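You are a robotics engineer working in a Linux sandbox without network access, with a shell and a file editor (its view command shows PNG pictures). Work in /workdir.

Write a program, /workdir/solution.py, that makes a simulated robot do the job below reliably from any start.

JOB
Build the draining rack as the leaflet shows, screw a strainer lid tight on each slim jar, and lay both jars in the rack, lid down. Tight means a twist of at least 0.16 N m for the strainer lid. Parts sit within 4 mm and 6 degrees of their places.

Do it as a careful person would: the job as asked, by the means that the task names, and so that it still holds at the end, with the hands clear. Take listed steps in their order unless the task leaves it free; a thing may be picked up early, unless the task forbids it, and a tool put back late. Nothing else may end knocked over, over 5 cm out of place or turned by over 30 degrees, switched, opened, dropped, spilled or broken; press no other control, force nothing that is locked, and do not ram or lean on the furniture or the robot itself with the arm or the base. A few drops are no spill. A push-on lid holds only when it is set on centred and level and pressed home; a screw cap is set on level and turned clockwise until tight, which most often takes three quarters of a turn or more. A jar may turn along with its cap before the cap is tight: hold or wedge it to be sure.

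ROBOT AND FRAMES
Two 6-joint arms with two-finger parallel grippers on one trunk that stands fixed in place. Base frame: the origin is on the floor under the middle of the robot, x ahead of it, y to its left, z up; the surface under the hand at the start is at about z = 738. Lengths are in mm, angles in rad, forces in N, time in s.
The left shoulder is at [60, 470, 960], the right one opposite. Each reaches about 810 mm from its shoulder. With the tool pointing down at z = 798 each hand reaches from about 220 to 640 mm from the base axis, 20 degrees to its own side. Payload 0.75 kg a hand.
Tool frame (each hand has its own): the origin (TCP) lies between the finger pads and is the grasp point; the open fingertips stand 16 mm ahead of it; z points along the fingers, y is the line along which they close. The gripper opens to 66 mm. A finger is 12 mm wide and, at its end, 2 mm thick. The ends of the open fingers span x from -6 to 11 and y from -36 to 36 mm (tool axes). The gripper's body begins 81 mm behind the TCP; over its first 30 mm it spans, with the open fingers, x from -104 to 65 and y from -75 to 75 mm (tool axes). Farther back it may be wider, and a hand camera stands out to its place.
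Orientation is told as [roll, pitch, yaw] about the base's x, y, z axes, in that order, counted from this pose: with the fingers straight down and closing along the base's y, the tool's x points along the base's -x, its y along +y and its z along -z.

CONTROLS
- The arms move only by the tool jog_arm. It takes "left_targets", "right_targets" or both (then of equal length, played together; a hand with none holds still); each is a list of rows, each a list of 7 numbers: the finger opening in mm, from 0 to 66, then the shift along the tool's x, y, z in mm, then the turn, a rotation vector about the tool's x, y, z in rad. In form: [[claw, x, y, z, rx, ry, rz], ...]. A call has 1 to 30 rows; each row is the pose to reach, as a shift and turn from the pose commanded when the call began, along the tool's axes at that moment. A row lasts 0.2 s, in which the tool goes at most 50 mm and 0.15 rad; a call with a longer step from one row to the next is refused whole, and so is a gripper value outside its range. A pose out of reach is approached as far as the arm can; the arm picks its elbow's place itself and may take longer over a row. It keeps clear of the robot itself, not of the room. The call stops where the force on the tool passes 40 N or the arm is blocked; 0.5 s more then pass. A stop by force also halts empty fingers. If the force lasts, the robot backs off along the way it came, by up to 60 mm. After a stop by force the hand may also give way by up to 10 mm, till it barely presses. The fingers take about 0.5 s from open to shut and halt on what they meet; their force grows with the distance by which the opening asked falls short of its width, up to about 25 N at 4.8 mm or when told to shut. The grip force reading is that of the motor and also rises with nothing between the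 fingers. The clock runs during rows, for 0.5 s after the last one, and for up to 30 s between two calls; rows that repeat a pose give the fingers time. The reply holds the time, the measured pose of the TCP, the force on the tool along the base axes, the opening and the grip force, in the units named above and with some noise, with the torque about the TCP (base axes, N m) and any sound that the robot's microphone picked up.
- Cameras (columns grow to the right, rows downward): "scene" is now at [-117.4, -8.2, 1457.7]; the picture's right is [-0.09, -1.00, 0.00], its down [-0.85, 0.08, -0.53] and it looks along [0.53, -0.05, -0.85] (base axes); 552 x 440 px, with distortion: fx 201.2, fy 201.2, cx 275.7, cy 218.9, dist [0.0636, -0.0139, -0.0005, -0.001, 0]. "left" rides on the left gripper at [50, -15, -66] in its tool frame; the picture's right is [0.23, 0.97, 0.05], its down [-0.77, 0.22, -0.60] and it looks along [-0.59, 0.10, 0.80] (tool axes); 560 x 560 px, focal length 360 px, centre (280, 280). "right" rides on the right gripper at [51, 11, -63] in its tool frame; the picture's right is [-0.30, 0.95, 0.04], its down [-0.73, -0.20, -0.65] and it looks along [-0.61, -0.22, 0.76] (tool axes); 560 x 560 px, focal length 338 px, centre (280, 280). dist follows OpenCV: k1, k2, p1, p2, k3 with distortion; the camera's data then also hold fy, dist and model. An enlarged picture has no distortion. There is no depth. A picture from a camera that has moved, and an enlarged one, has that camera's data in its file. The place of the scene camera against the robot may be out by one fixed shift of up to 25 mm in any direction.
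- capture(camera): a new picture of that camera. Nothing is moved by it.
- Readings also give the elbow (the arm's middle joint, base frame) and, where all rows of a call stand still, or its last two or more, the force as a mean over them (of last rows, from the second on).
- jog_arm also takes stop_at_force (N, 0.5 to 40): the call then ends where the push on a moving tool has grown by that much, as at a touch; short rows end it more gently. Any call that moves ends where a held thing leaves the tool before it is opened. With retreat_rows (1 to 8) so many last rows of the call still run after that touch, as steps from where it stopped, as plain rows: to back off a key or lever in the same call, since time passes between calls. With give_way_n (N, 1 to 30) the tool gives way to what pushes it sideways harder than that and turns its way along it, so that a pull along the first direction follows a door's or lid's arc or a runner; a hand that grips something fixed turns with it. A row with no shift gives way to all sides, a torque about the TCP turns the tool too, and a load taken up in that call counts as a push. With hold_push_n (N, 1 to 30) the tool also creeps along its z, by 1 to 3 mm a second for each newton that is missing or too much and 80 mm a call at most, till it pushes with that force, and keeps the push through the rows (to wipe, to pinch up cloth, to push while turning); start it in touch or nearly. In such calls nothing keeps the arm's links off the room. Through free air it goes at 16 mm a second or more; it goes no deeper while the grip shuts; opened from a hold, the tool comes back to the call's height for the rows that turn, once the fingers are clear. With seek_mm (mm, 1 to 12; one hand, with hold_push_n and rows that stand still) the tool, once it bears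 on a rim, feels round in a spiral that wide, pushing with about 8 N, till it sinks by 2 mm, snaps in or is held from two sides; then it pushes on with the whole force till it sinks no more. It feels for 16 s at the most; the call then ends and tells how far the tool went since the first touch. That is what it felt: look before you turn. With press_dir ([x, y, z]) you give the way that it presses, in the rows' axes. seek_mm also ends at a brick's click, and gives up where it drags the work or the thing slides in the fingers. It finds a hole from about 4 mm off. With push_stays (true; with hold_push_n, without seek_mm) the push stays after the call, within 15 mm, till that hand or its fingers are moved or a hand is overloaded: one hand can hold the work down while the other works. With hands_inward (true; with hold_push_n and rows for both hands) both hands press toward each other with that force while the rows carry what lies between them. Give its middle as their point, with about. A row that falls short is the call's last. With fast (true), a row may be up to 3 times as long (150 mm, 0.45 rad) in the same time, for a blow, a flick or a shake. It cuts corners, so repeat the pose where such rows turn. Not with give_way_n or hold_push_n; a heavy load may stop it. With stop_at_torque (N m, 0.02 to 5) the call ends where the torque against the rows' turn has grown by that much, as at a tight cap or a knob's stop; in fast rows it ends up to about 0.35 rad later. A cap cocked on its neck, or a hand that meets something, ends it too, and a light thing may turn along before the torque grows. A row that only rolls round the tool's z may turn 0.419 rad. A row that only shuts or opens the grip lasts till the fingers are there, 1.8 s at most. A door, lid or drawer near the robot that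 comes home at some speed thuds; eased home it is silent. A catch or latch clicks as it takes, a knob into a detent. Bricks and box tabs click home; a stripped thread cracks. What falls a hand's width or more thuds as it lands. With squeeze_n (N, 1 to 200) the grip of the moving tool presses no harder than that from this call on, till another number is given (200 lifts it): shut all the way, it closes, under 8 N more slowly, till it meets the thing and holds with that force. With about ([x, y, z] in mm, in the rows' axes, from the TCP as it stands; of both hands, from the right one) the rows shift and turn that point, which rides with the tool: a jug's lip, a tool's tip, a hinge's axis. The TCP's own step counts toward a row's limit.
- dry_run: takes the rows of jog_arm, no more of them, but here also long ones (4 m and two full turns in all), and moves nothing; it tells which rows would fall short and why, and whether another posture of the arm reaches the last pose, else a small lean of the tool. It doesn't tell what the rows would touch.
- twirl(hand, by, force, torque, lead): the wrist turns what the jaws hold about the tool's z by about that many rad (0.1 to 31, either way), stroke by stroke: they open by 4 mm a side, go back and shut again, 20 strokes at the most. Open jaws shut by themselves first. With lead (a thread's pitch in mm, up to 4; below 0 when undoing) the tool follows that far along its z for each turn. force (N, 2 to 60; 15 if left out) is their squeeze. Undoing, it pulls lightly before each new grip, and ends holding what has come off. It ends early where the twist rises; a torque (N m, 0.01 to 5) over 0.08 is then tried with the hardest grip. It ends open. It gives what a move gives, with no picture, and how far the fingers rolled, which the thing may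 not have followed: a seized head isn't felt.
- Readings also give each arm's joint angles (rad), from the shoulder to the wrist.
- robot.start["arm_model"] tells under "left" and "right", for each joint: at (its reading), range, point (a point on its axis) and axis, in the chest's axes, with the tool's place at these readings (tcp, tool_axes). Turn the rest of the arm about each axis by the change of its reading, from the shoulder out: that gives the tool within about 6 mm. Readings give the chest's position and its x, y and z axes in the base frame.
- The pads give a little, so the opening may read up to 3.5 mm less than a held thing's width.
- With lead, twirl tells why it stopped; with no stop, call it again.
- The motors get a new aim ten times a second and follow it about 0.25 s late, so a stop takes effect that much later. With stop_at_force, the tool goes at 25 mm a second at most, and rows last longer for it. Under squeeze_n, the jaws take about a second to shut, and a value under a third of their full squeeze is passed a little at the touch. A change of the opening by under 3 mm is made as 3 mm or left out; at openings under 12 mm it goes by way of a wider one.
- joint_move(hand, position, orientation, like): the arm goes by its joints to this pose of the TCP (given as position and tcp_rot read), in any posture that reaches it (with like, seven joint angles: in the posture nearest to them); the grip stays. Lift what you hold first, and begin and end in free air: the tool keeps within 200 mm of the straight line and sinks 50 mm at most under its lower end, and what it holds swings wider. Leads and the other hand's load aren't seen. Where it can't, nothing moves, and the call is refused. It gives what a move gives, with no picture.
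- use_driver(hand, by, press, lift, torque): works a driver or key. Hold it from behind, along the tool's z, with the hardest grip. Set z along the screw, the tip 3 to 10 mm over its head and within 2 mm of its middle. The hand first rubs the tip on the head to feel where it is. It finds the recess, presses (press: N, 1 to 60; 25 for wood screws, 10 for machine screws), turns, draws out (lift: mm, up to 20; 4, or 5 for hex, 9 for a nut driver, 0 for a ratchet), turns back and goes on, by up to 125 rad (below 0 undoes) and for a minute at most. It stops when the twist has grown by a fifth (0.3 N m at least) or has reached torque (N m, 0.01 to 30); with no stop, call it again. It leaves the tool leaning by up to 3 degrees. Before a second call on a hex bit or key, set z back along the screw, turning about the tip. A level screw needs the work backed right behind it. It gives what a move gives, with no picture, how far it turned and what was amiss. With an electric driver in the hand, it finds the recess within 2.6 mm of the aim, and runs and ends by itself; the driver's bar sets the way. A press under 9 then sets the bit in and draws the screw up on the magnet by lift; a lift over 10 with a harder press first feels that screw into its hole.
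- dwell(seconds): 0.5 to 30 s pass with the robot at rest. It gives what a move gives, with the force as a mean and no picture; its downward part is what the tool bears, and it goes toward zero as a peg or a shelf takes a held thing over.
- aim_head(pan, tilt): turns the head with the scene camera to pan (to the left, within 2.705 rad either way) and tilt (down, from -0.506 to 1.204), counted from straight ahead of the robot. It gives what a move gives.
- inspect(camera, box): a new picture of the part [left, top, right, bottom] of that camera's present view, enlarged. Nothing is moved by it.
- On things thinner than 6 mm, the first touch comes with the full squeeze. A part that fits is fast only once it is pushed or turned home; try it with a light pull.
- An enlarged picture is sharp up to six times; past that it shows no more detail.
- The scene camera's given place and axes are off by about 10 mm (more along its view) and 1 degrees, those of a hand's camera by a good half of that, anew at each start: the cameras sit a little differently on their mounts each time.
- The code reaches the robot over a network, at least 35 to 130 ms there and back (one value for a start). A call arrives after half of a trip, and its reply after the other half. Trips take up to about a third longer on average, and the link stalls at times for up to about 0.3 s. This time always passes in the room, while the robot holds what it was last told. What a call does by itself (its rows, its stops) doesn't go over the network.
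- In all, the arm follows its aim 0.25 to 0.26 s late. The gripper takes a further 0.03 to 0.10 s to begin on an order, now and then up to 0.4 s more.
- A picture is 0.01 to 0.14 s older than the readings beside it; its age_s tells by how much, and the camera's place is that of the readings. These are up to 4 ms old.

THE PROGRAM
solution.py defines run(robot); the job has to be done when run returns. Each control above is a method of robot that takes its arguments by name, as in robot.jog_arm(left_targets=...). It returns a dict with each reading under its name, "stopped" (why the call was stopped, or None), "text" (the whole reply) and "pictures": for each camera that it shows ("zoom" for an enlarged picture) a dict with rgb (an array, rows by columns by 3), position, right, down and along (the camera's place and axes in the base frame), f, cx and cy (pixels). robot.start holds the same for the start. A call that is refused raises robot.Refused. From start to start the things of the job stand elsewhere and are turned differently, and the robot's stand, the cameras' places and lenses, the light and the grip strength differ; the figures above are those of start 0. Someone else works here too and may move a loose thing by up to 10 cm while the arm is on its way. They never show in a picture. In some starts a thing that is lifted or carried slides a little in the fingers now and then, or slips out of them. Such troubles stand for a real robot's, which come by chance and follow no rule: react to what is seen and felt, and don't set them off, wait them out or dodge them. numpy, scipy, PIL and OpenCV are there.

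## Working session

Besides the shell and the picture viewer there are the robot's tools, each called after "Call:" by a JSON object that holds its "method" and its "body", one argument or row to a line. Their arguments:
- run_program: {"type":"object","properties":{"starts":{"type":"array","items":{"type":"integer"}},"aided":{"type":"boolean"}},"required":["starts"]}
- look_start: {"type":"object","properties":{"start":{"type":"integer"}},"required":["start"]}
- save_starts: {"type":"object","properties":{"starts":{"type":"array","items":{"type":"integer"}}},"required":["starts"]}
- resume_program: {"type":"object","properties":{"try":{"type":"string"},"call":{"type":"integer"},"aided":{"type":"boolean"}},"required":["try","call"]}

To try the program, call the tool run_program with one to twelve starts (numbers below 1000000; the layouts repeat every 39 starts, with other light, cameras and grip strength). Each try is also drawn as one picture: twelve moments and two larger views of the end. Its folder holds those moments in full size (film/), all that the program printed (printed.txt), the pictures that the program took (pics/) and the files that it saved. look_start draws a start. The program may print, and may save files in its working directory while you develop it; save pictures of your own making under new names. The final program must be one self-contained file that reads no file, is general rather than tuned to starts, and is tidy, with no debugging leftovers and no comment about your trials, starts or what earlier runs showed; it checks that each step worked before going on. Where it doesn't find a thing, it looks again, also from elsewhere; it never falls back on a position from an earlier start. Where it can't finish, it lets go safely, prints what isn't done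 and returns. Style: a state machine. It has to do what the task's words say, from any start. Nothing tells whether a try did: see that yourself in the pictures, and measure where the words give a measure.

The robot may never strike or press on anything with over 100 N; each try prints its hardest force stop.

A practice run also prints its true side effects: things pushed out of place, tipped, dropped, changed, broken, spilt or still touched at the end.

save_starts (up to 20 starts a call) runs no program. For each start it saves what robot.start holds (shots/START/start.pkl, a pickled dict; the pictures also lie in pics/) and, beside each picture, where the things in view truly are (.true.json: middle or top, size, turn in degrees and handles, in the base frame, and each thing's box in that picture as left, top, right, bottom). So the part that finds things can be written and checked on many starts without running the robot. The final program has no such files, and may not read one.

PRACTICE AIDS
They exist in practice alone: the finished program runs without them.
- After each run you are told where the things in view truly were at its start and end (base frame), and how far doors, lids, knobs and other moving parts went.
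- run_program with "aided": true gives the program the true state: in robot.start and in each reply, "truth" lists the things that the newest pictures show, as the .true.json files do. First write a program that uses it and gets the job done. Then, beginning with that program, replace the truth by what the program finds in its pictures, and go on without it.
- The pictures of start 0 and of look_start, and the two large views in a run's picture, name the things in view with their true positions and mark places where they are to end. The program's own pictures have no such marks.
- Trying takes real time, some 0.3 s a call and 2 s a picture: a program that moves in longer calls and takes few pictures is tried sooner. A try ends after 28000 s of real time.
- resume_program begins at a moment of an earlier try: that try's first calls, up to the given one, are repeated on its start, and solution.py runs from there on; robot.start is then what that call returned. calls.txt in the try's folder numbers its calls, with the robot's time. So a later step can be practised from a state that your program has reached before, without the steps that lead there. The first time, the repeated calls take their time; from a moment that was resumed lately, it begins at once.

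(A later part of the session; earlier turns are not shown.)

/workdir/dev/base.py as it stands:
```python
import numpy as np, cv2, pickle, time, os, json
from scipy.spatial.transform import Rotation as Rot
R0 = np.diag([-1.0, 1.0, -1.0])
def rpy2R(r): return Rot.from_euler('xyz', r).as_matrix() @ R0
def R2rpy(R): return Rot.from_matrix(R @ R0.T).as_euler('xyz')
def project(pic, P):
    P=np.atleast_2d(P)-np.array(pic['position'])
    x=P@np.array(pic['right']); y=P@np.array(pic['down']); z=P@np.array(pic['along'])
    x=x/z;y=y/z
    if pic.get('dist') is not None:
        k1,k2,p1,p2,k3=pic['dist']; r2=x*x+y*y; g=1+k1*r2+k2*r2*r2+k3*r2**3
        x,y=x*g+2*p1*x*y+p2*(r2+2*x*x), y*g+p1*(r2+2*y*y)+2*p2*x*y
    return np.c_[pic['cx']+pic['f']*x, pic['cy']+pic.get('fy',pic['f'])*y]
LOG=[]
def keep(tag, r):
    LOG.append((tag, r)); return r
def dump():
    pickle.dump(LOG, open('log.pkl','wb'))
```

```bash
cd /workdir; ls -R runs/003_start0 | head -50; head -c 5000 runs/003_start0/printed.txt; cat runs/003_start0/calls.txt
```

```text
runs/003_start0:
calls.txt
film
film.png
pics
printed.txt
solution.py

runs/003_start0/film:
00_0s.png
01_0s.png
02_0s.png
03_5s.png
04_5s.png
05_5s.png
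06_5s.png
07_5s.png
08_5s.png
09_5s.png
10_5s.png
11_5s.png

runs/003_start0/pics:
000_left.json
000_left.png
000_right.json
000_right.png
000_scene.json
000_scene.png
004_scene.json
004_scene.png
005_zoom.json
005_zoom.png
006_zoom.json
006_zoom.png
007_zoom.json
007_zoom.png
008_zoom.json
008_zoom.png
009_zoom.json
009_zoom.png
/workdir/runs/003_start0 ['.link', 'solution.py', 'printed.txt', 'pics']
['Refused', 'start']
[{'name': 'rack base', 'centre': [529.0, -7.0, 748.0], 'size': [220.0, 182.0, 20.0], 'yaw': -89.0, 'tilt': 0, 'foot_top_z': [738.0, 758.0]}, {'name': 'rack rail', 'centre': [496.0, 246.0, 765.0], 'size': [22.0, 22.0, 203.0], 'yaw': -2.0, 'tilt': 90, 'foot_top_z': [752.0, 777.0]}, {'name': 'rack rail', 'centre': [551.0, 244.0, 765.0], 'size': [22.0, 22.0, 203.0], 'yaw': -2.0, 'tilt': 90, 'foot_top_z': [752.0, 777.0]}, {'name': 'rack rail', 'centre': [606.0, 242.0, 765.0], 'size': [22.0, 22.0, 203.0], 'yaw': -2.0, 'tilt': 90, 'foot_top_z': [752.0, 777.0]}, {'name': 'rack side', 'centre': [546.0, -400.0, 797.0], 'size': [5.0, 128.0, 103.0], 'yaw': 92.0, 'tilt': 0, 'foot_top_z': [746.0, 848.0]}, {'name': 'slim jar', 'centre': [590.0, -212.0, 800.0], 'size': [56.0, 56.0, 108.0], 'yaw': -135.0, 'tilt': 0, 'foot_top_z': [746.0, 854.0]}, {'name': 'rack side', 'centre': [560.0, -434.0, 797.0], 'size': [5.0, 128.0, 103.0], 'yaw': 92.0, 'tilt': 0, 'foot_top_z': [746.0, 848.0]}, {'name': 'slim jar', 'centre': [588.0, -316.0, 800.0], 'size': [56.0, 56.0, 108.0], 'yaw': -58.0, 'tilt': 0, 'foot_top_z': [746.0, 854.0]}, {'name': 'strainer lid', 'centre': [486.0, -209.0, 754.0], 'size': [58.0, 58.0, 16.0], 'yaw': -109.0, 'tilt': 0, 'foot_top_z': [746.0, 762.0]}, {'name': 'strainer lid', 'centre': [500.0, -322.0, 754.0], 'size': [58.0, 58.0, 16.0], 'yaw': -127.0, 'tilt':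 0, 'foot_top_z': [746.0, 762.0]}, {'name': 'jar board', 'centre': [555.0, -320.0, 749.0], 'size': [265.0, 170.0, 22.0], 'yaw': -88.0, 'tilt': 0, 'foot_top_z': [738.0, 760.0]}, {'name': 'rail board', 'centre': [551.0, 244.0, 752.0], 'size': [235.0, 170.0, 28.0], 'yaw': -92.0, 'tilt': 0, 'foot_top_z': [738.0, 766.0]}]
t: 2.1
left_position: [300.5, 329.5, 1044.6]
left_tcp_rot: [0.012, 0.021, -0.002]
left_force: [3.7, -1.9, 1.1]
left_torque: [0.1, 0.07, 0.04]
left_gripper_width: 66.0
left_grip_force: 0.2
left_joint angles: [0.529, -0.246, 0.0, 1.887, 0.0, 1.525, 0.525]
left_elbow: [47.0, 478.0, 1265.1]
right_position: [340.6, -240.8, 1064.4]
right_tcp_rot: [-0.012, 0.016, 0.002]
right_force: [-3.7, -3.5, -2.0]
right_torque: [0.13, -0.08, 0.02]
right_gripper_width: 66.0
right_grip_force: 0.0
right_joint angles: [0.684, 0.023, 0.0, 1.529, 0.002, 1.609, 0.681]
right_elbow: [111.9, -428.1, 1259.1]
chest position: [0.0, 0.0, 960.0]
chest axes: [[1.0, 0.0, 0.0], [0.0, 1.0, 0.0], [0.0, 0.0, 1.0]]
head pan, tilt: [-0.091, 1.014] 1.3627653121948242 dict_keys(['stopped', 'text', 't', 'left_position', 'left_tcp_rot', 'left_force', 'left_torque', 'left_gripper_width', 'left_grip_force', 'left_joint angles', 'left_elbow', 'right_position', 'right_tcp_rot', 'right_force', 'right_torque', 'right_gripper_width', 'right_grip_force', 'right_joint angles', 'right_elbow', 'chest position', 'chest axes', 'head pan, tilt', 'truth', 'pictures'])
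t: 3.4
left_position: [300.4, 329.5, 1044.4]
left_tcp_rot: [0.012, 0.021, -0.002]
left_force: [2.8, -2.0, 1.7]
left_torque: [0.12, 0.06, 0.03]
left_gripper_width: 66.0
left_grip_force: 0.0
left_joint angles: [0.529, -0.248, 0.0, 1.888, 0.002, 1.525, 0.525]
left_elbow: [47.0, 478.0, 1265.1]
right_position: [301.4, -399.2, 1046.4]
right_tcp_rot: [-0.007, 0.023, 0.002]
right_force: [3.7, 1.7, 1.6]
right_torque: [-0.02, 0.14, 0.0]
right_gripper_width: 66.0
right_grip_force: 0.0
right_joint angles: [0.286, -0.339, 0.0, 1.963, 0.0, 1.539, 0.284]
right_elbow: [18.0, -482.0, 1263.0]
chest position: [0.0, 0.0, 960.0]
chest axes: [[1.0, -0.0001, 0.0], [0.0001, 1.0, 0.0], [0.0, 0.0, 1.0]]
head pan, tilt: [-0.091, 1.014]
t: 4.6
left_position: [300.4, 329.5, 1044.4]
left_tcp_rot: [0.012, 0.021, -0.002]
left_force: [4.1, -1.7, 2.3]
left_torque: [0.15, 0.11, 0.03]
left_gripper_width: 66.0
left_grip_force: 0.0
left_joint angles: [0.529, -0.248, 0.0, 1.888, 0.002, 1.525, 0.525]
left_elbow: [47.0, 478.0, 1265.1]
right_position: [300.5, -399.3, 1045.8]
right_tcp_rot: [-0.007, 0.023, 0.002]
right_force: [3.9, 0.7, 2.1]
right_torque: [-0.04, 0.16, 0.01]
right_gripper_width: 66.0
right_grip_force: 0.0
right_joint angles: [0.286, -0.34, 0.0, 1.969, 0.0, 1.538, 0.284]
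right_elbow: [18.0, -482.0, 1263.0]
chest position: [0.0, 0.0, 960.0]
chest axes: [[1.0, 0.0, 0.0], [0.0, 1.0, 0.0], [0.0, 0.0, 1.0]]
head pan, tilt: [0.0, 0.75] dict_keys([]) 2.8474197387695312
taken dict_keys(['scene']) 3.4075608253479004
3.72 times; it has an f, cx and cy of its own 3.8086066246032715
{'position': array([-9.4900e+01, -1.0000e-01,  1.4845e+03]), 'right': array([-8.e-04, -1.e+00,  0.e+00]), 'down': array([-6.825e-01,  5.000e-04, -7.309e-01]), 'along': array([ 7.309e-01, -6.000e-04, -6.825e-01]), 'f': 748.9, 'cx': 303.8, 'cy': 308.7, 'age_s': 0.042, 'rgb': (443, 552, 3)}
5.56 times; it has an f, cx and cy of its own 4.190734148025513
{'position': array([-9.4900e+01, -1.0000e-01,  1.4845e+03]), 'right': array([-8.e-04, -1.e+00,  0.e+00]), 'down': array([-6.824e-01,  5.000e-04, -7.309e-01]), 'alo1 2.1 s joint_move
2 3.4 s joint_move
3 4.6 s aim_head
4 4.7 s capture
5 4.7 s inspect
6 4.8 s inspect
7 4.8 s inspect
8 4.9 s inspect
9 5.0 s inspect
```

View /workdir/runs/003_start0/film.png

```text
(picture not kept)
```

```bash
cd /workdir; cat > mont.py <<'E'
import sys,cv2,numpy as np
def mont(ims,cols,scale=1.0,labels=None):
    ims=[cv2.resize(i,None,fx=scale,fy=scale,interpolation=cv2.INTER_CUBIC if scale>1 else cv2.INTER_AREA) for i in ims]
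    h=max(i.shape[0] for i in ims); w=max(i.shape[1] for i in ims)
    rows=(len(ims)+cols-1)//cols
    M=np.zeros((rows*h,cols*w,3),np.uint8)
    for k,i in enumerate(ims):
        M[k//cols*h:k//cols*h+i.shape[0],k%cols*w:k%cols*w+i.shape[1]]=i
        if labels: cv2.putText(M,labels[k],(k%cols*w+3,k//cols*h+14),0,0.45,(0,255,255),1)
    return M
if __name__=='__main__':
    out=sys.argv[1]; cols=int(sys.argv[2]); sc=float(sys.argv[3])
    cv2.imwrite(out,mont([cv2.imread(f) for f in sys.argv[4:]],cols,sc,[f.split('/')[-1][:-4] for f in sys.argv[4:]]))
E
python3 mont.py pics/a.png 2 1.5 runs/003_start0/pics/00[5-8]_zoom.png
```

```text
(no output)
```

View /workdir/pics/a.png

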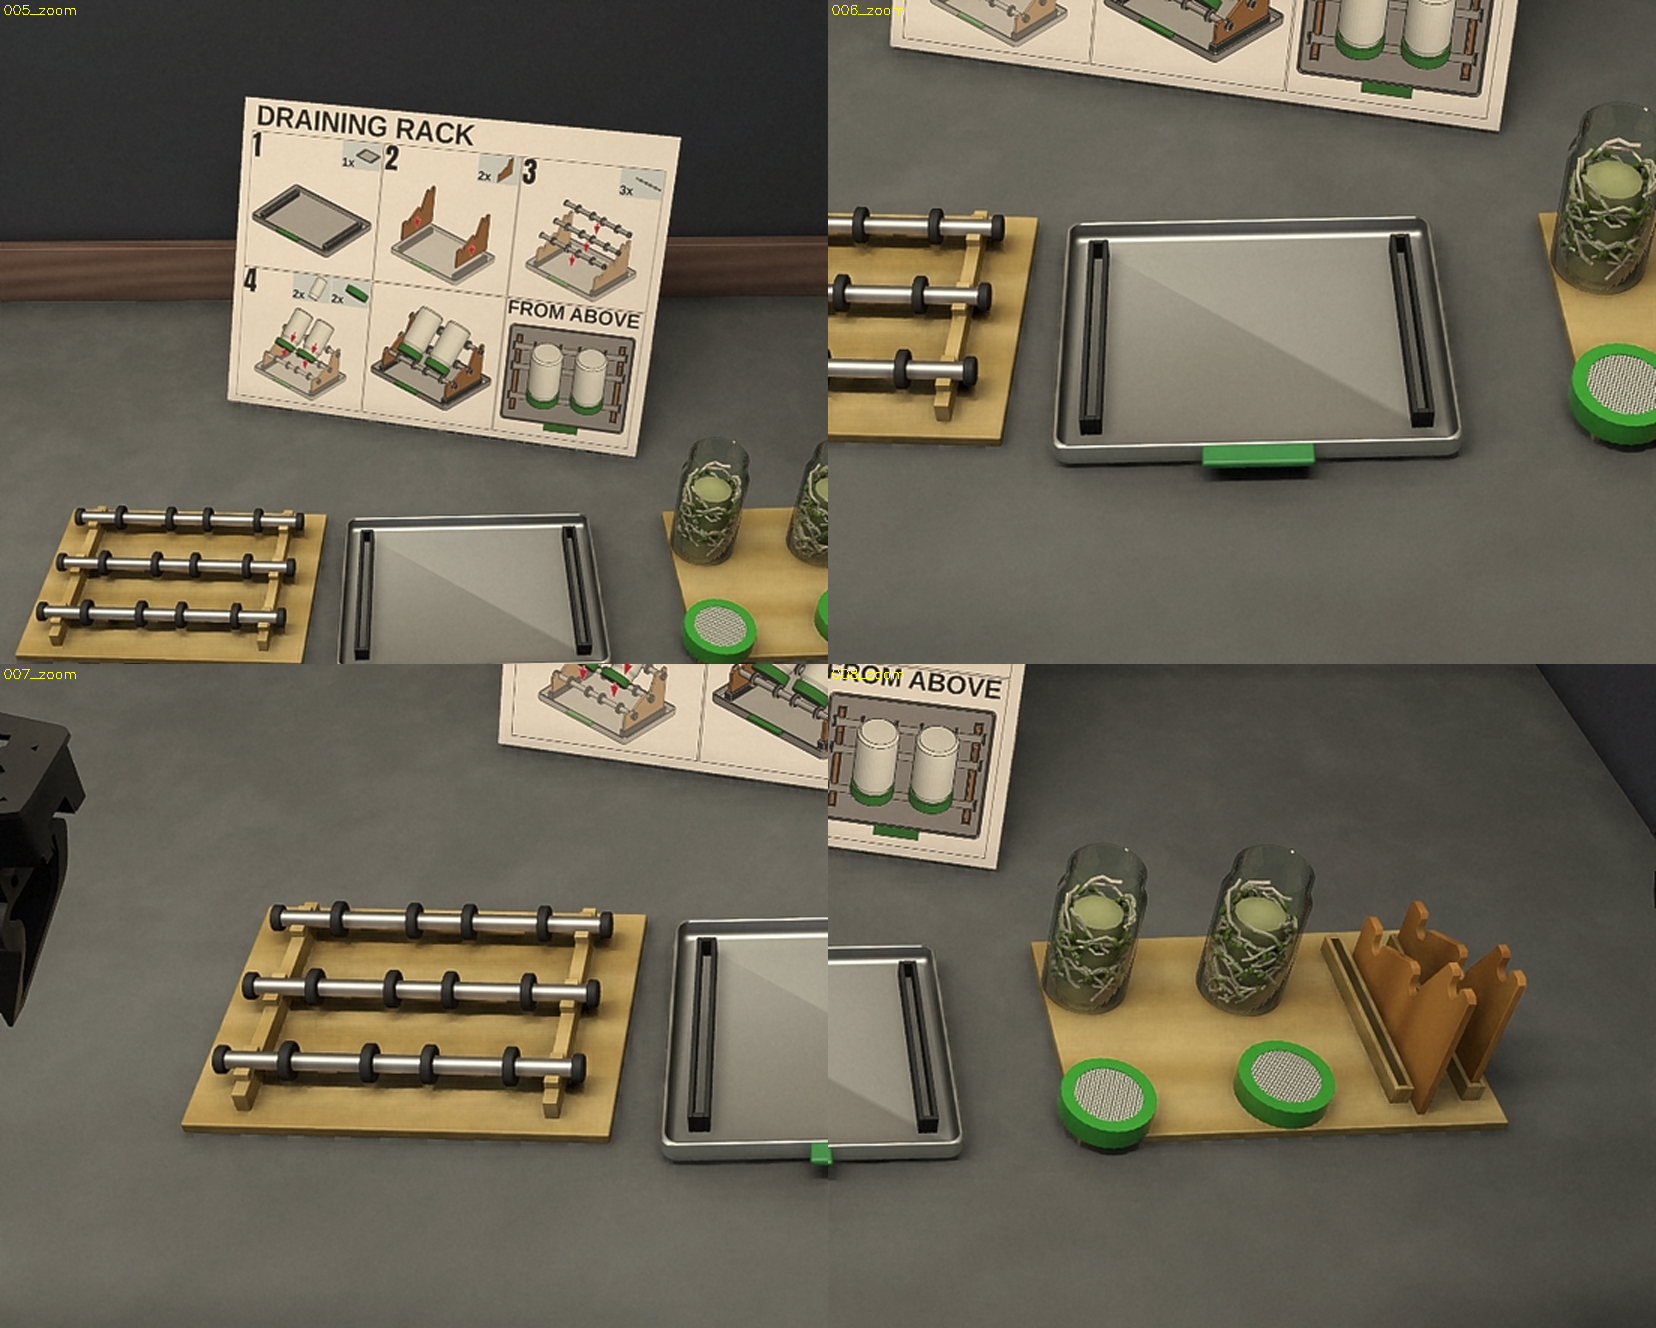

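```bash
cd /workdir; cat > dev/kin_test.py <<'E'
exec(open('/workdir/dev/base.py').read())
np.set_printoptions(precision=3,suppress=True,linewidth=160)
for s in range(4):
    d=pickle.load(open(f'/workdir/shots/{s}/start.pkl','rb'))
    for h in ['left','right']:
        m=d['arm_model'][h]
        # zero pose
        P=np.array(m['point']);A=np.array(m['axis']);at=np.array(m['at'])
        tcp=np.array(m['tcp']);R=np.array(m['tool_axes'])
        P=P.copy();A=A.copy()
        for j in range(7):
            if j==2: continue
            Q=Rot.from_rotvec(-A[j]/np.linalg.norm(A[j])*at[j]).as_matrix()
            for k in range(j+1,7):
                P[k]=P[j]+Q@(P[k]-P[j]);A[k]=Q@A[k]
            tcp=P[j]+Q@(tcp-P[j]); R=(Q@R.T).T
        if s<1: print(h);print(np.c_[P,A])
        print(tcp,R.ravel())
        Rt=rpy2R(d[h+'_tcp_rot']); p=d['pictures'][h]
        print('  cam', Rt.T@(p['position']-d[h+'_position']), Rt.T@p['right'],Rt.T@p['along'],p['f'])
E
python3 dev/kin_test.py; python3 mont.py pics/a.png 4 0.7 shots/{2,3,4,5,6,7}/pics/000_{left,right}.png
```

```text
left
[[ 60.    470.    -48.      0.      0.     -1.   ]
 [ 60.    470.      0.     -0.      1.      0.   ]
 [ 60.    470.      0.      0.      0.      0.   ]
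 [119.554 470.012 300.055  -0.      1.     -0.   ]
 [119.527 470.028 500.034   0.      0.     -1.   ]
 [119.523 470.007 600.064  -0.      1.      0.   ]
 [119.59  469.963 704.882   0.      0.     -1.   ]]
[119.461 469.939 799.895] [ 1.    -0.001  0.001  0.001  1.     0.    -0.001 -0.     1.   ]
  cam [ 50.443 -15.032 -65.566] [0.234 0.971 0.053] [-0.595  0.1    0.797] 360.0
right
[[  60.    -470.     -48.1      0.       0.       1.   ]
 [  60.    -470.       0.      -0.       1.       0.   ]
 [  60.    -470.       0.       0.       0.       0.   ]
 [ 119.509 -469.99   299.962   -0.       1.       0.   ]
 [ 119.441 -469.975  500.001   -0.      -0.       1.   ]
 [ 119.457 -469.967  600.02    -0.       1.      -0.   ]
 [ 119.498 -469.935  704.735    0.       0.       1.   ]]
[ 119.38  -469.926  799.747] [ 1.     0.001  0.001 -0.001  1.    -0.    -0.001  0.     1.   ]
  cam [ 50.55   10.941 -62.099] [-0.299  0.953  0.04 ] [-0.611 -0.223  0.76 ] 338.0
[119.608 469.971 799.723] [ 1.    -0.001  0.001  0.001  1.     0.    -0.001 -0.     1.   ]
  cam [ 49.852 -16.976 -63.15 ] [ 0.294  0.955 -0.035] [-0.525  0.192  0.829] 337.2
[ 119.536 -469.993  799.757] [ 1.     0.001  0.001 -0.001  1.    -0.    -0.001  0.     1.   ]
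  cam [ 47.608   7.665 -65.679] [-0.196  0.98  -0.02 ] [-0.65  -0.115  0.751] 349.7
[119.409 470.018 799.757] [ 1.    -0.001  0.001  0.001  1.     0.    -0.001  0.     1.   ]
  cam [ 46.098  -4.963 -63.13 ] [ 0.216  0.976 -0.016] [-0.639  0.154  0.754] 331.4
[ 119.485 -470.005  799.835] [ 1.     0.001  0.001 -0.001  1.    -0.    -0.001  0.     1.   ]
  cam [ 49.503  10.18  -66.632] [-0.192  0.981 -0.021] [-0.615 -0.104  0.782] 351.0
[119.409 470.017 799.765] [ 1.    -0.001  0.001  0.001  1.    -0.    -0.001  0.     1.   ]
  cam [ 52.894 -17.057 -64.772] [0.209 0.978 0.017] [-0.555  0.104  0.825] 404.4
[ 119.409 -469.992  799.756] [ 1.     0.001  0.001 -0.001  1.    -0.    -0.001  0.     1.   ]
  cam [ 54.601   7.181 -63.049] [-0.332  0.943  0.022] [-0.587 -0.225  0.778] 350.0
```

View /workdir/pics/a.png

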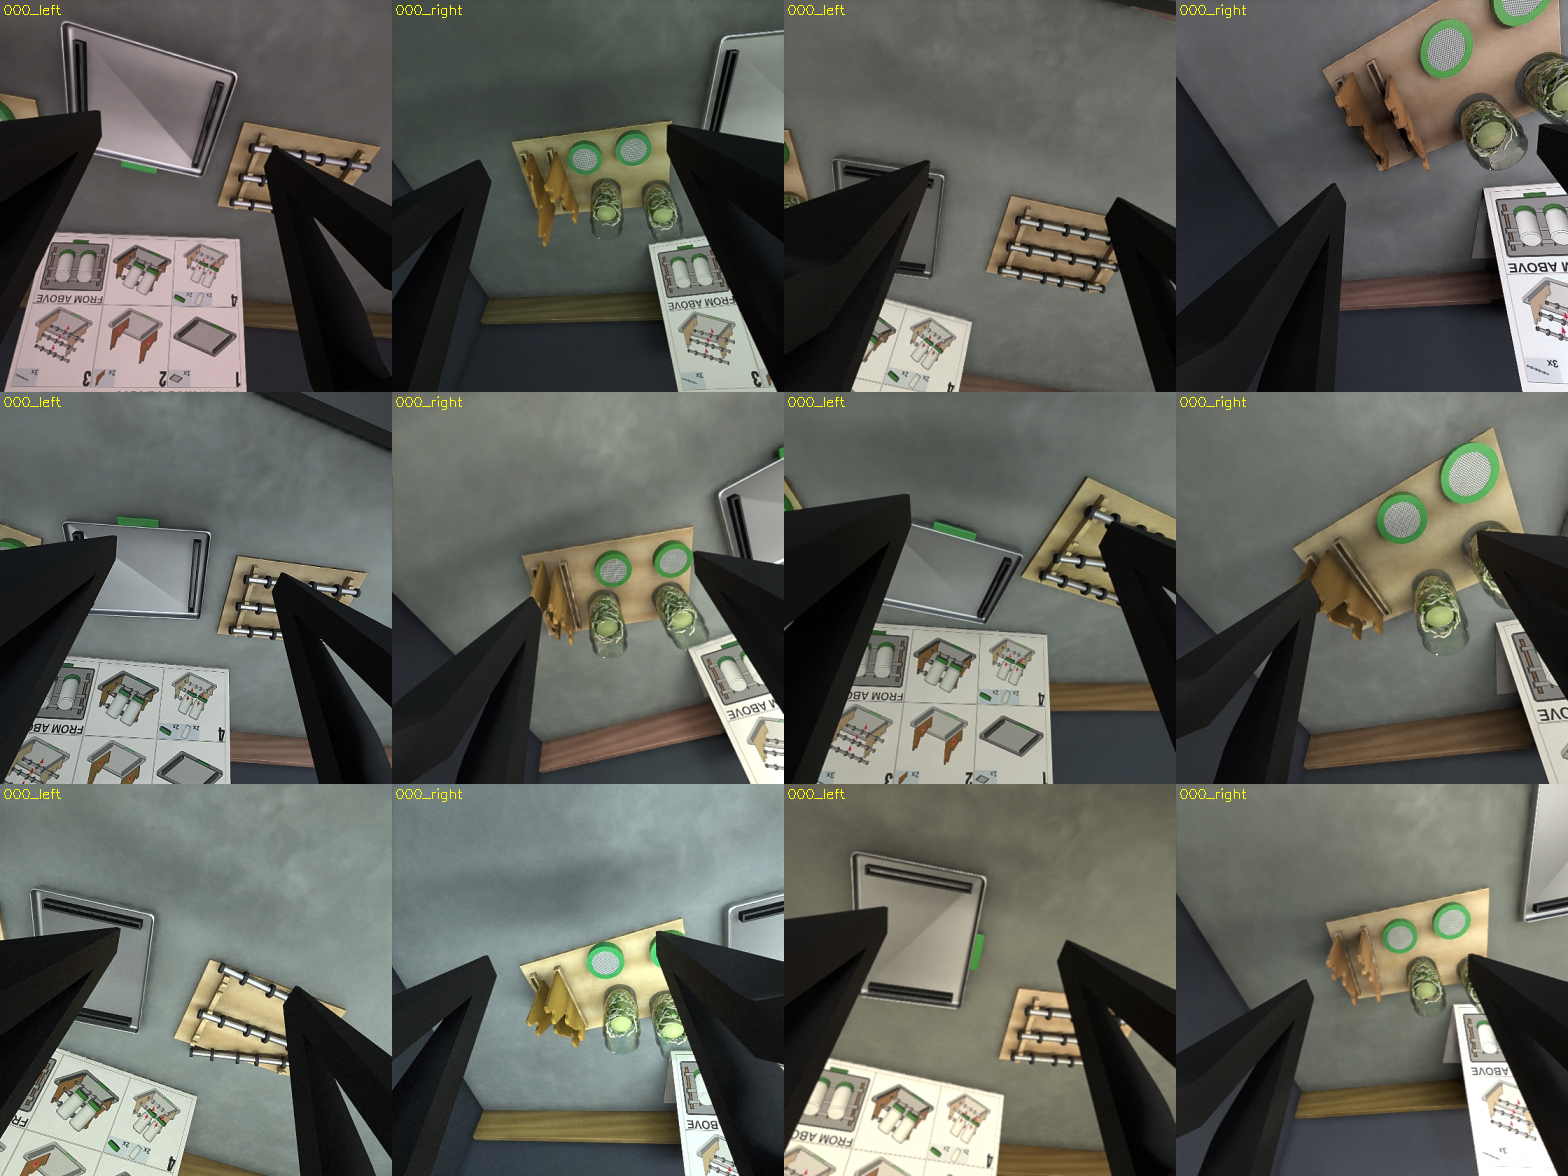

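```bash
cd /workdir; cat >> dev/base.py <<'E'
np.set_printoptions(precision=3,suppress=True,linewidth=170)
def Rz(a): c,s=np.cos(a),np.sin(a); return np.array([[c,-s,0],[s,c,0],[0,0,1.]])
def Ry(a): c,s=np.cos(a),np.sin(a); return np.array([[c,0,s],[0,1.,0],[-s,0,c]])
def Rx(a): c,s=np.cos(a),np.sin(a); return np.array([[1.,0,0],[0,c,-s],[0,s,c]])
def unit(v): v=np.asarray(v,float); return v/np.linalg.norm(v)
def pose(R=np.eye(3),p=(0,0,0)):
    T=np.eye(4);T[:3,:3]=R;T[:3,3]=p;return T
def inv(T): return pose(T[:3,:3].T,-T[:3,:3].T@T[:3,3])
def rotvec(R): return Rot.from_matrix(R).as_rotvec()
def expo(v): return Rot.from_rotvec(v).as_matrix()
SIGN={'left':-1,'right':1}
SH={'left':np.array([60,470,960.]),'right':np.array([60,-470,960.])}
LO=np.array([-3.054,-1.815,0.035,-3.054,-1.8326,-3.054]);HI=np.array([3.054,1.2217,3.1067,3.054,2.199,3.054])
def fk(h,q):
    s=SIGN[h];A=Rz(s*q[0])@Ry(q[1]);p=SH[h]+A@[59.5,0,300];A=A@Ry(q[2]);p=p+A[:,2]*300
    A=A@Rz(s*q[3])@Ry(q[4])@Rz(s*q[5]);return pose(A,p+A[:,2]*199.8)
def ik(h,T,flip=False):
    s=SIGN[h];w=T[:3,3]-199.8*T[:3,2]-SH[h]
    a=np.arctan2(w[1],w[0]);r=np.hypot(w[0],w[1]);d=np.hypot(r,w[2]);L=np.hypot(59.5,300);o=np.arctan2(59.5,300)
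    c=(d*d-L*L-300**2)/(2*L*300)
    if abs(c)>1: return None
    e=np.arccos(c);q2=np.arctan2(r,w[2])-np.arctan2(300*np.sin(e),L+300*np.cos(e))-o;q3=e+o
    M=(Rz(a)@Ry(q2+q3)).T@T[:3,:3]
    q5=np.arccos(np.clip(M[2,2],-1,1));q4=np.arctan2(M[1,2],M[0,2]);q6=np.arctan2(M[2,1],-M[2,0])
    if flip: q5=-q5;q4=(q4+2*np.pi)%(2*np.pi)-np.pi;q6=(q6+2*np.pi)%(2*np.pi)-np.pi
    return np.array([s*a,q2,q3,s*q4,q5,s*q6])
def tool(p,z,y):
    z=unit(z);y=np.asarray(y,float);y=unit(y-z*(y@z));return pose(np.c_[np.cross(y,z),y,z],p)
def read(r,h): return pose(rpy2R(r[h+'_tcp_rot']),r[h+'_position'])
def joints(r,h): return np.delete(r[h+'_joint angles'],2)
class Arm:
    def __init__(s,robot,h):
        s.robot=robot;s.h=h;s.r=robot.start;s.cmd=read(s.r,h);s.claw=66
    def jm(s,T):
        s.r=s.robot.joint_move(hand=s.h,position=list(T[:3,3]),orientation=list(R2rpy(T[:3,:3])));s.cmd=T.copy();return s.r
    def rows(s,Ts,**kw):
        for i in range(0,len(Ts),30):
            I=inv(s.cmd);rows=[]
            for T in Ts[i:i+30]:
                D=I@T;rows.append([float(s.claw),*map(float,D[:3,3]),*map(float,rotvec(D[:3,:3]))])
            s.r=s.robot.jog_arm(**{s.h+'_targets':rows},**kw);s.cmd=T.copy()
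            if s.r['stopped']: print('STOP',s.r['stopped']);s.cmd=read(s.r,s.h);break
        return s.r
    def line(s,T,step=40,**kw):
        d=T[:3,3]-s.cmd[:3,3];w=rotvec(s.cmd[:3,:3].T@T[:3,:3])
        n=int(max(np.linalg.norm(d)/step,np.linalg.norm(w)/0.14))+1
        return s.rows([pose(s.cmd[:3,:3]@expo(w*k/n),s.cmd[:3,3]+d*k/n) for k in range(1,n+1)],**kw)
def camT(p): return pose(np.c_[p['right'],p['down'],p['along']],p['position'])
def lookat(robot,h,target,az,el,dist):
    "tool pose so camera looks at target; az: heading of view; el: below horizontal"
    M=inv(read(robot.start,h))@camT(robot.start['pictures'][h])
    d=np.array([np.cos(az)*np.cos(el),np.sin(az)*np.cos(el),-np.sin(el)])
    R=Rz(az)@Ry(el-np.pi/2+0.45)@R0
    return pose(R,np.array(target)-d*dist-R@M[:3,3])
E
cat > dev/e2.py <<'E'
def run(robot):
    L=Arm(robot,'left');R=Arm(robot,'right')
    L.jm(pose(R0,[250,330,1050]));R.jm(pose(R0,[250,-400,1050]))
    robot.aim_head(pan=0,tilt=0.85)
    def shot(A,name,target,az,el,dist,half=None):
        T=lookat(robot,A.h,target,np.radians(az),np.radians(el),dist);q=ik(A.h,T)
        print(name,T[:3,3],q)
        if q is None: return
        t=time.time()
        r=A.line(T);print(list(r['pictures']),time.time()-t,joints(r,A.h)-q)
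        keep(name+'_r',r)
        keep(name,robot.capture(camera=A.h))
        if half:
            u,v=project(LOG[-1][1]['pictures'][A.h],target)[0]
            keep(name+'_z',robot.inspect(camera=A.h,box=[max(0,u-half),max(0,v-half),min(560,u+half),min(560,v+half)]))
    shot(R,'side1',[550,-410,800],10,35,260,130)
    shot(R,'side2',[550,-410,800],70,35,260,130)
    shot(R,'side3',[550,-410,800],10,75,260,130)
    shot(R,'side4',[550,-410,800],-50,40,280,130)
    shot(R,'jar1',[588,-316,800],0,25,240,130)
    shot(R,'jar2',[588,-316,820],10,65,220,100)
    shot(R,'lid',[500,-322,760],10,45,200,100)
    shot(R,'base0',[529,-92,750],30,60,330,150)
    shot(R,'base1',[529,-92,750],10,65,190,150)
    shot(R,'base2',[529,-92,750],30,45,220,150)
    R.line(pose(R0,[250,-400,1050]))
    shot(L,'rail1',[500,246,765],0,40,260,170)
    shot(L,'rail2',[530,246,765],0,80,280,170)
    shot(L,'rail3',[550,300,765],-80,35,220,170)
    shot(L,'leaf',[800,20,850],-15,25,380,170)
    u,v=project(LOG[-2][1]['pictures']['left'],[800,20,850])[0]
    for du in (-90,0,90):
        for dv in (-50,50):
            keep('leafz',robot.inspect(camera='left',box=[u+du-60,v+dv-60,u+du+60,v+dv+60]))
    dump()
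E
cat dev/base.py dev/e2.py > solution.py
```

```text
(no output)
```

Call:
{"method": "run_program", "body": {
  "starts": [0],
  "aided": true
}}

```text
start 0: the program ran to its end; ended at 37 s after 52 calls; force stops 0; side effects: none; picture: runs/004_start0/film.png
truly, at the start (base frame, mm): rack base middle [529.0, -7.0, 748.0], turned -89.0 degrees; rack rail middle [496.0, 246.0, 765.0], turned -2.0 degrees; rack rail middle [551.0, 244.0, 765.0], turned -2.0 degrees; rack rail middle [606.0, 242.0, 765.0], turned -2.0 degrees; rack side middle [546.0, -400.0, 797.0], turned 92.0 degrees; slim jar middle [590.0, -212.0, 800.0], turned -135.0 degrees; rack side middle [560.0, -434.0, 797.0], turned 92.0 degrees; slim jar middle [588.0, -316.0, 800.0], turned -58.0 degrees; strainer lid middle [486.0, -209.0, 754.0], turned -109.0 degrees; strainer lid middle [500.0, -322.0, 754.0], turned -127.0 degrees; jar board middle [555.0, -320.0, 749.0], turned -88.0 degrees; rail board middle [551.0, 244.0, 752.0], turned -92.0 degrees
truly, at the end (base frame, mm): rack base middle [529.0, -7.0, 748.0], turned -89.0 degrees; rack rail middle [496.0, 246.0, 765.0], turned -2.0 degrees; rack rail middle [551.0, 244.0, 765.0], turned -2.0 degrees; rack rail middle [606.0, 242.0, 765.0], turned -2.0 degrees; rack side middle [546.0, -400.0, 797.0], turned 92.0 degrees; slim jar middle [590.0, -212.0, 800.0], turned -135.0 degrees; rack side middle [560.0, -434.0, 797.0], turned 92.0 degrees; slim jar middle [588.0, -316.0, 800.0], turned -58.0 degrees; strainer lid middle [486.0, -209.0, 754.0], turned -109.0 degrees; strainer lid middle [500.0, -322.0, 754.0], turned -127.0 degrees; rail board middle [551.0, 244.0, 752.0], turned -92.0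 degrees; rack leaflet middle [851.0, 16.0, 870.0], turned -102.0 degrees; jar board middle [555.0, -320.0, 749.0], turned -88.0 degrees
side1 [ 415.456 -444.833  919.605] [ 0.032 -0.152  2.331  0.157  0.461 -0.265]
[] 1.125387191772461 [ 0.01   0.007 -0.01  -0.017  0.014  0.021]
side2 [ 512.895 -543.935  919.605] [-0.376  0.413  1.559  0.543  1.236 -1.797]
[] 1.3690598011016846 [-0.003 -0.003  0.029  0.002 -0.011 -0.002]
side3 [ 523.09  -425.855  980.68 ] [ 0.101  0.529  1.082 -0.014  1.718 -0.074]
[] 1.4818072319030762 [ 0.     0.002  0.025  0.004 -0.009 -0.003]
side4 [ 449.753 -307.551  944.081] [ 0.589  0.233  1.72  -0.457  1.179  1.637]
[] 1.5768225193023682 [ 0.001  0.022  0.001  0.012 -0.006 -0.003]
jar1 [ 448.913 -326.941  885.277] [ 0.499  0.095  2.265 -1.106  0.345  1.481]
[] 1.236450433731079 [ 0.002  0.025 -0.003  0.026  0.006 -0.02 ]
jar2 [ 547.278 -334.29   956.603] [0.271 0.56  1.099 0.001 1.497 0.096]
[] 1.1605005264282227 [ 0.001  0.007  0.008 -0.003  0.     0.009]
lid [ 429.764 -345.494  859.42 ] [ 0.355  0.144  2.158 -0.121  0.513  0.276]
[] 0.8661179542541504 [-0.002  0.029 -0.009  0.009  0.012 -0.012]
base0 [ 439.19  -156.485  977.574] [ 0.696  0.43   1.244 -0.013  1.395  0.174]
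[] 1.104517936706543 [ 0.    -0.004  0.03  -0.003 -0.007  0.001]
base1 [ 500.764 -108.089  859.414] [0.685 0.92  0.768 0.007 1.465 0.51 ]
[] 0.8434104919433594 [ 0.003  0.007  0.021  0.002 -0.006 -0.007]
base2 [ 458.788 -145.17   863.563] [ 0.707  0.47   1.619 -0.091  0.725  0.241]
[] 0.9683516025543213 [-0.005  0.036 -0.008  0.009  0.012 -0.005]
rail1 [373.727 261.032 893.02 ] [ 0.734  0.046  2.175 -0.47   0.652  1.072]
[] 1.142017126083374 [-0.004 -0.006  0.     0.023  0.011 -0.021]
rail2 [512.086 261.032 963.932] [0.391 0.752 0.76  0.109 1.884 0.412]
[] 0.9395864009857178 [-0.004 -0.003  0.036 -0.006 -0.015 -0.002]
rail3 [546.713 405.212 858.584] [-0.066  0.563  1.528  0.586  1.071 -1.755]
[] 1.8061344623565674 [ 0.001 -0.001  0.01  -0.008 -0.012  0.004]
leaf [549.02  102.813 991.69 ] [ 0.739  0.517  1.204 -0.403  0.835  0.66 ]
[] 1.6578764915466309 [ 0.008  0.003  0.021  0.005 -0.004  0.001]
```

```bash
cd /workdir; cat > show.py <<'E'
import sys,pickle,cv2,numpy as np,re
from mont import mont
L=pickle.load(open(sys.argv[1]+'/log.pkl','rb'))
pat=sys.argv[2]; cols=int(sys.argv[3]); sc=float(sys.argv[4]); out=sys.argv[5] if len(sys.argv)>5 else 'pics/a.png'
ims=[];lab=[]
for i,(t,r) in enumerate(L):
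    if re.fullmatch(pat,t):
        for c,p in r.get('pictures',{}).items():
            im=p['rgb'][:,:,::-1]
            if im.shape[0]==560 or im.shape[1]==560: im=im[::-1,::-1]
            ims.append(np.ascontiguousarray(im));lab.append(f'{i} {t}')
cv2.imwrite(out,mont(ims,cols,sc,lab))
E
python3 show.py runs/004_start0 '(side|jar).*_z' 3 1; python3 show.py runs/004_start0 '(lid|base|rail).*_z' 3 0.95 pics/b.png;python3 show.py runs/004_start0 'leafz' 3 0.9 pics/c.png
```

```text
(no output)
```

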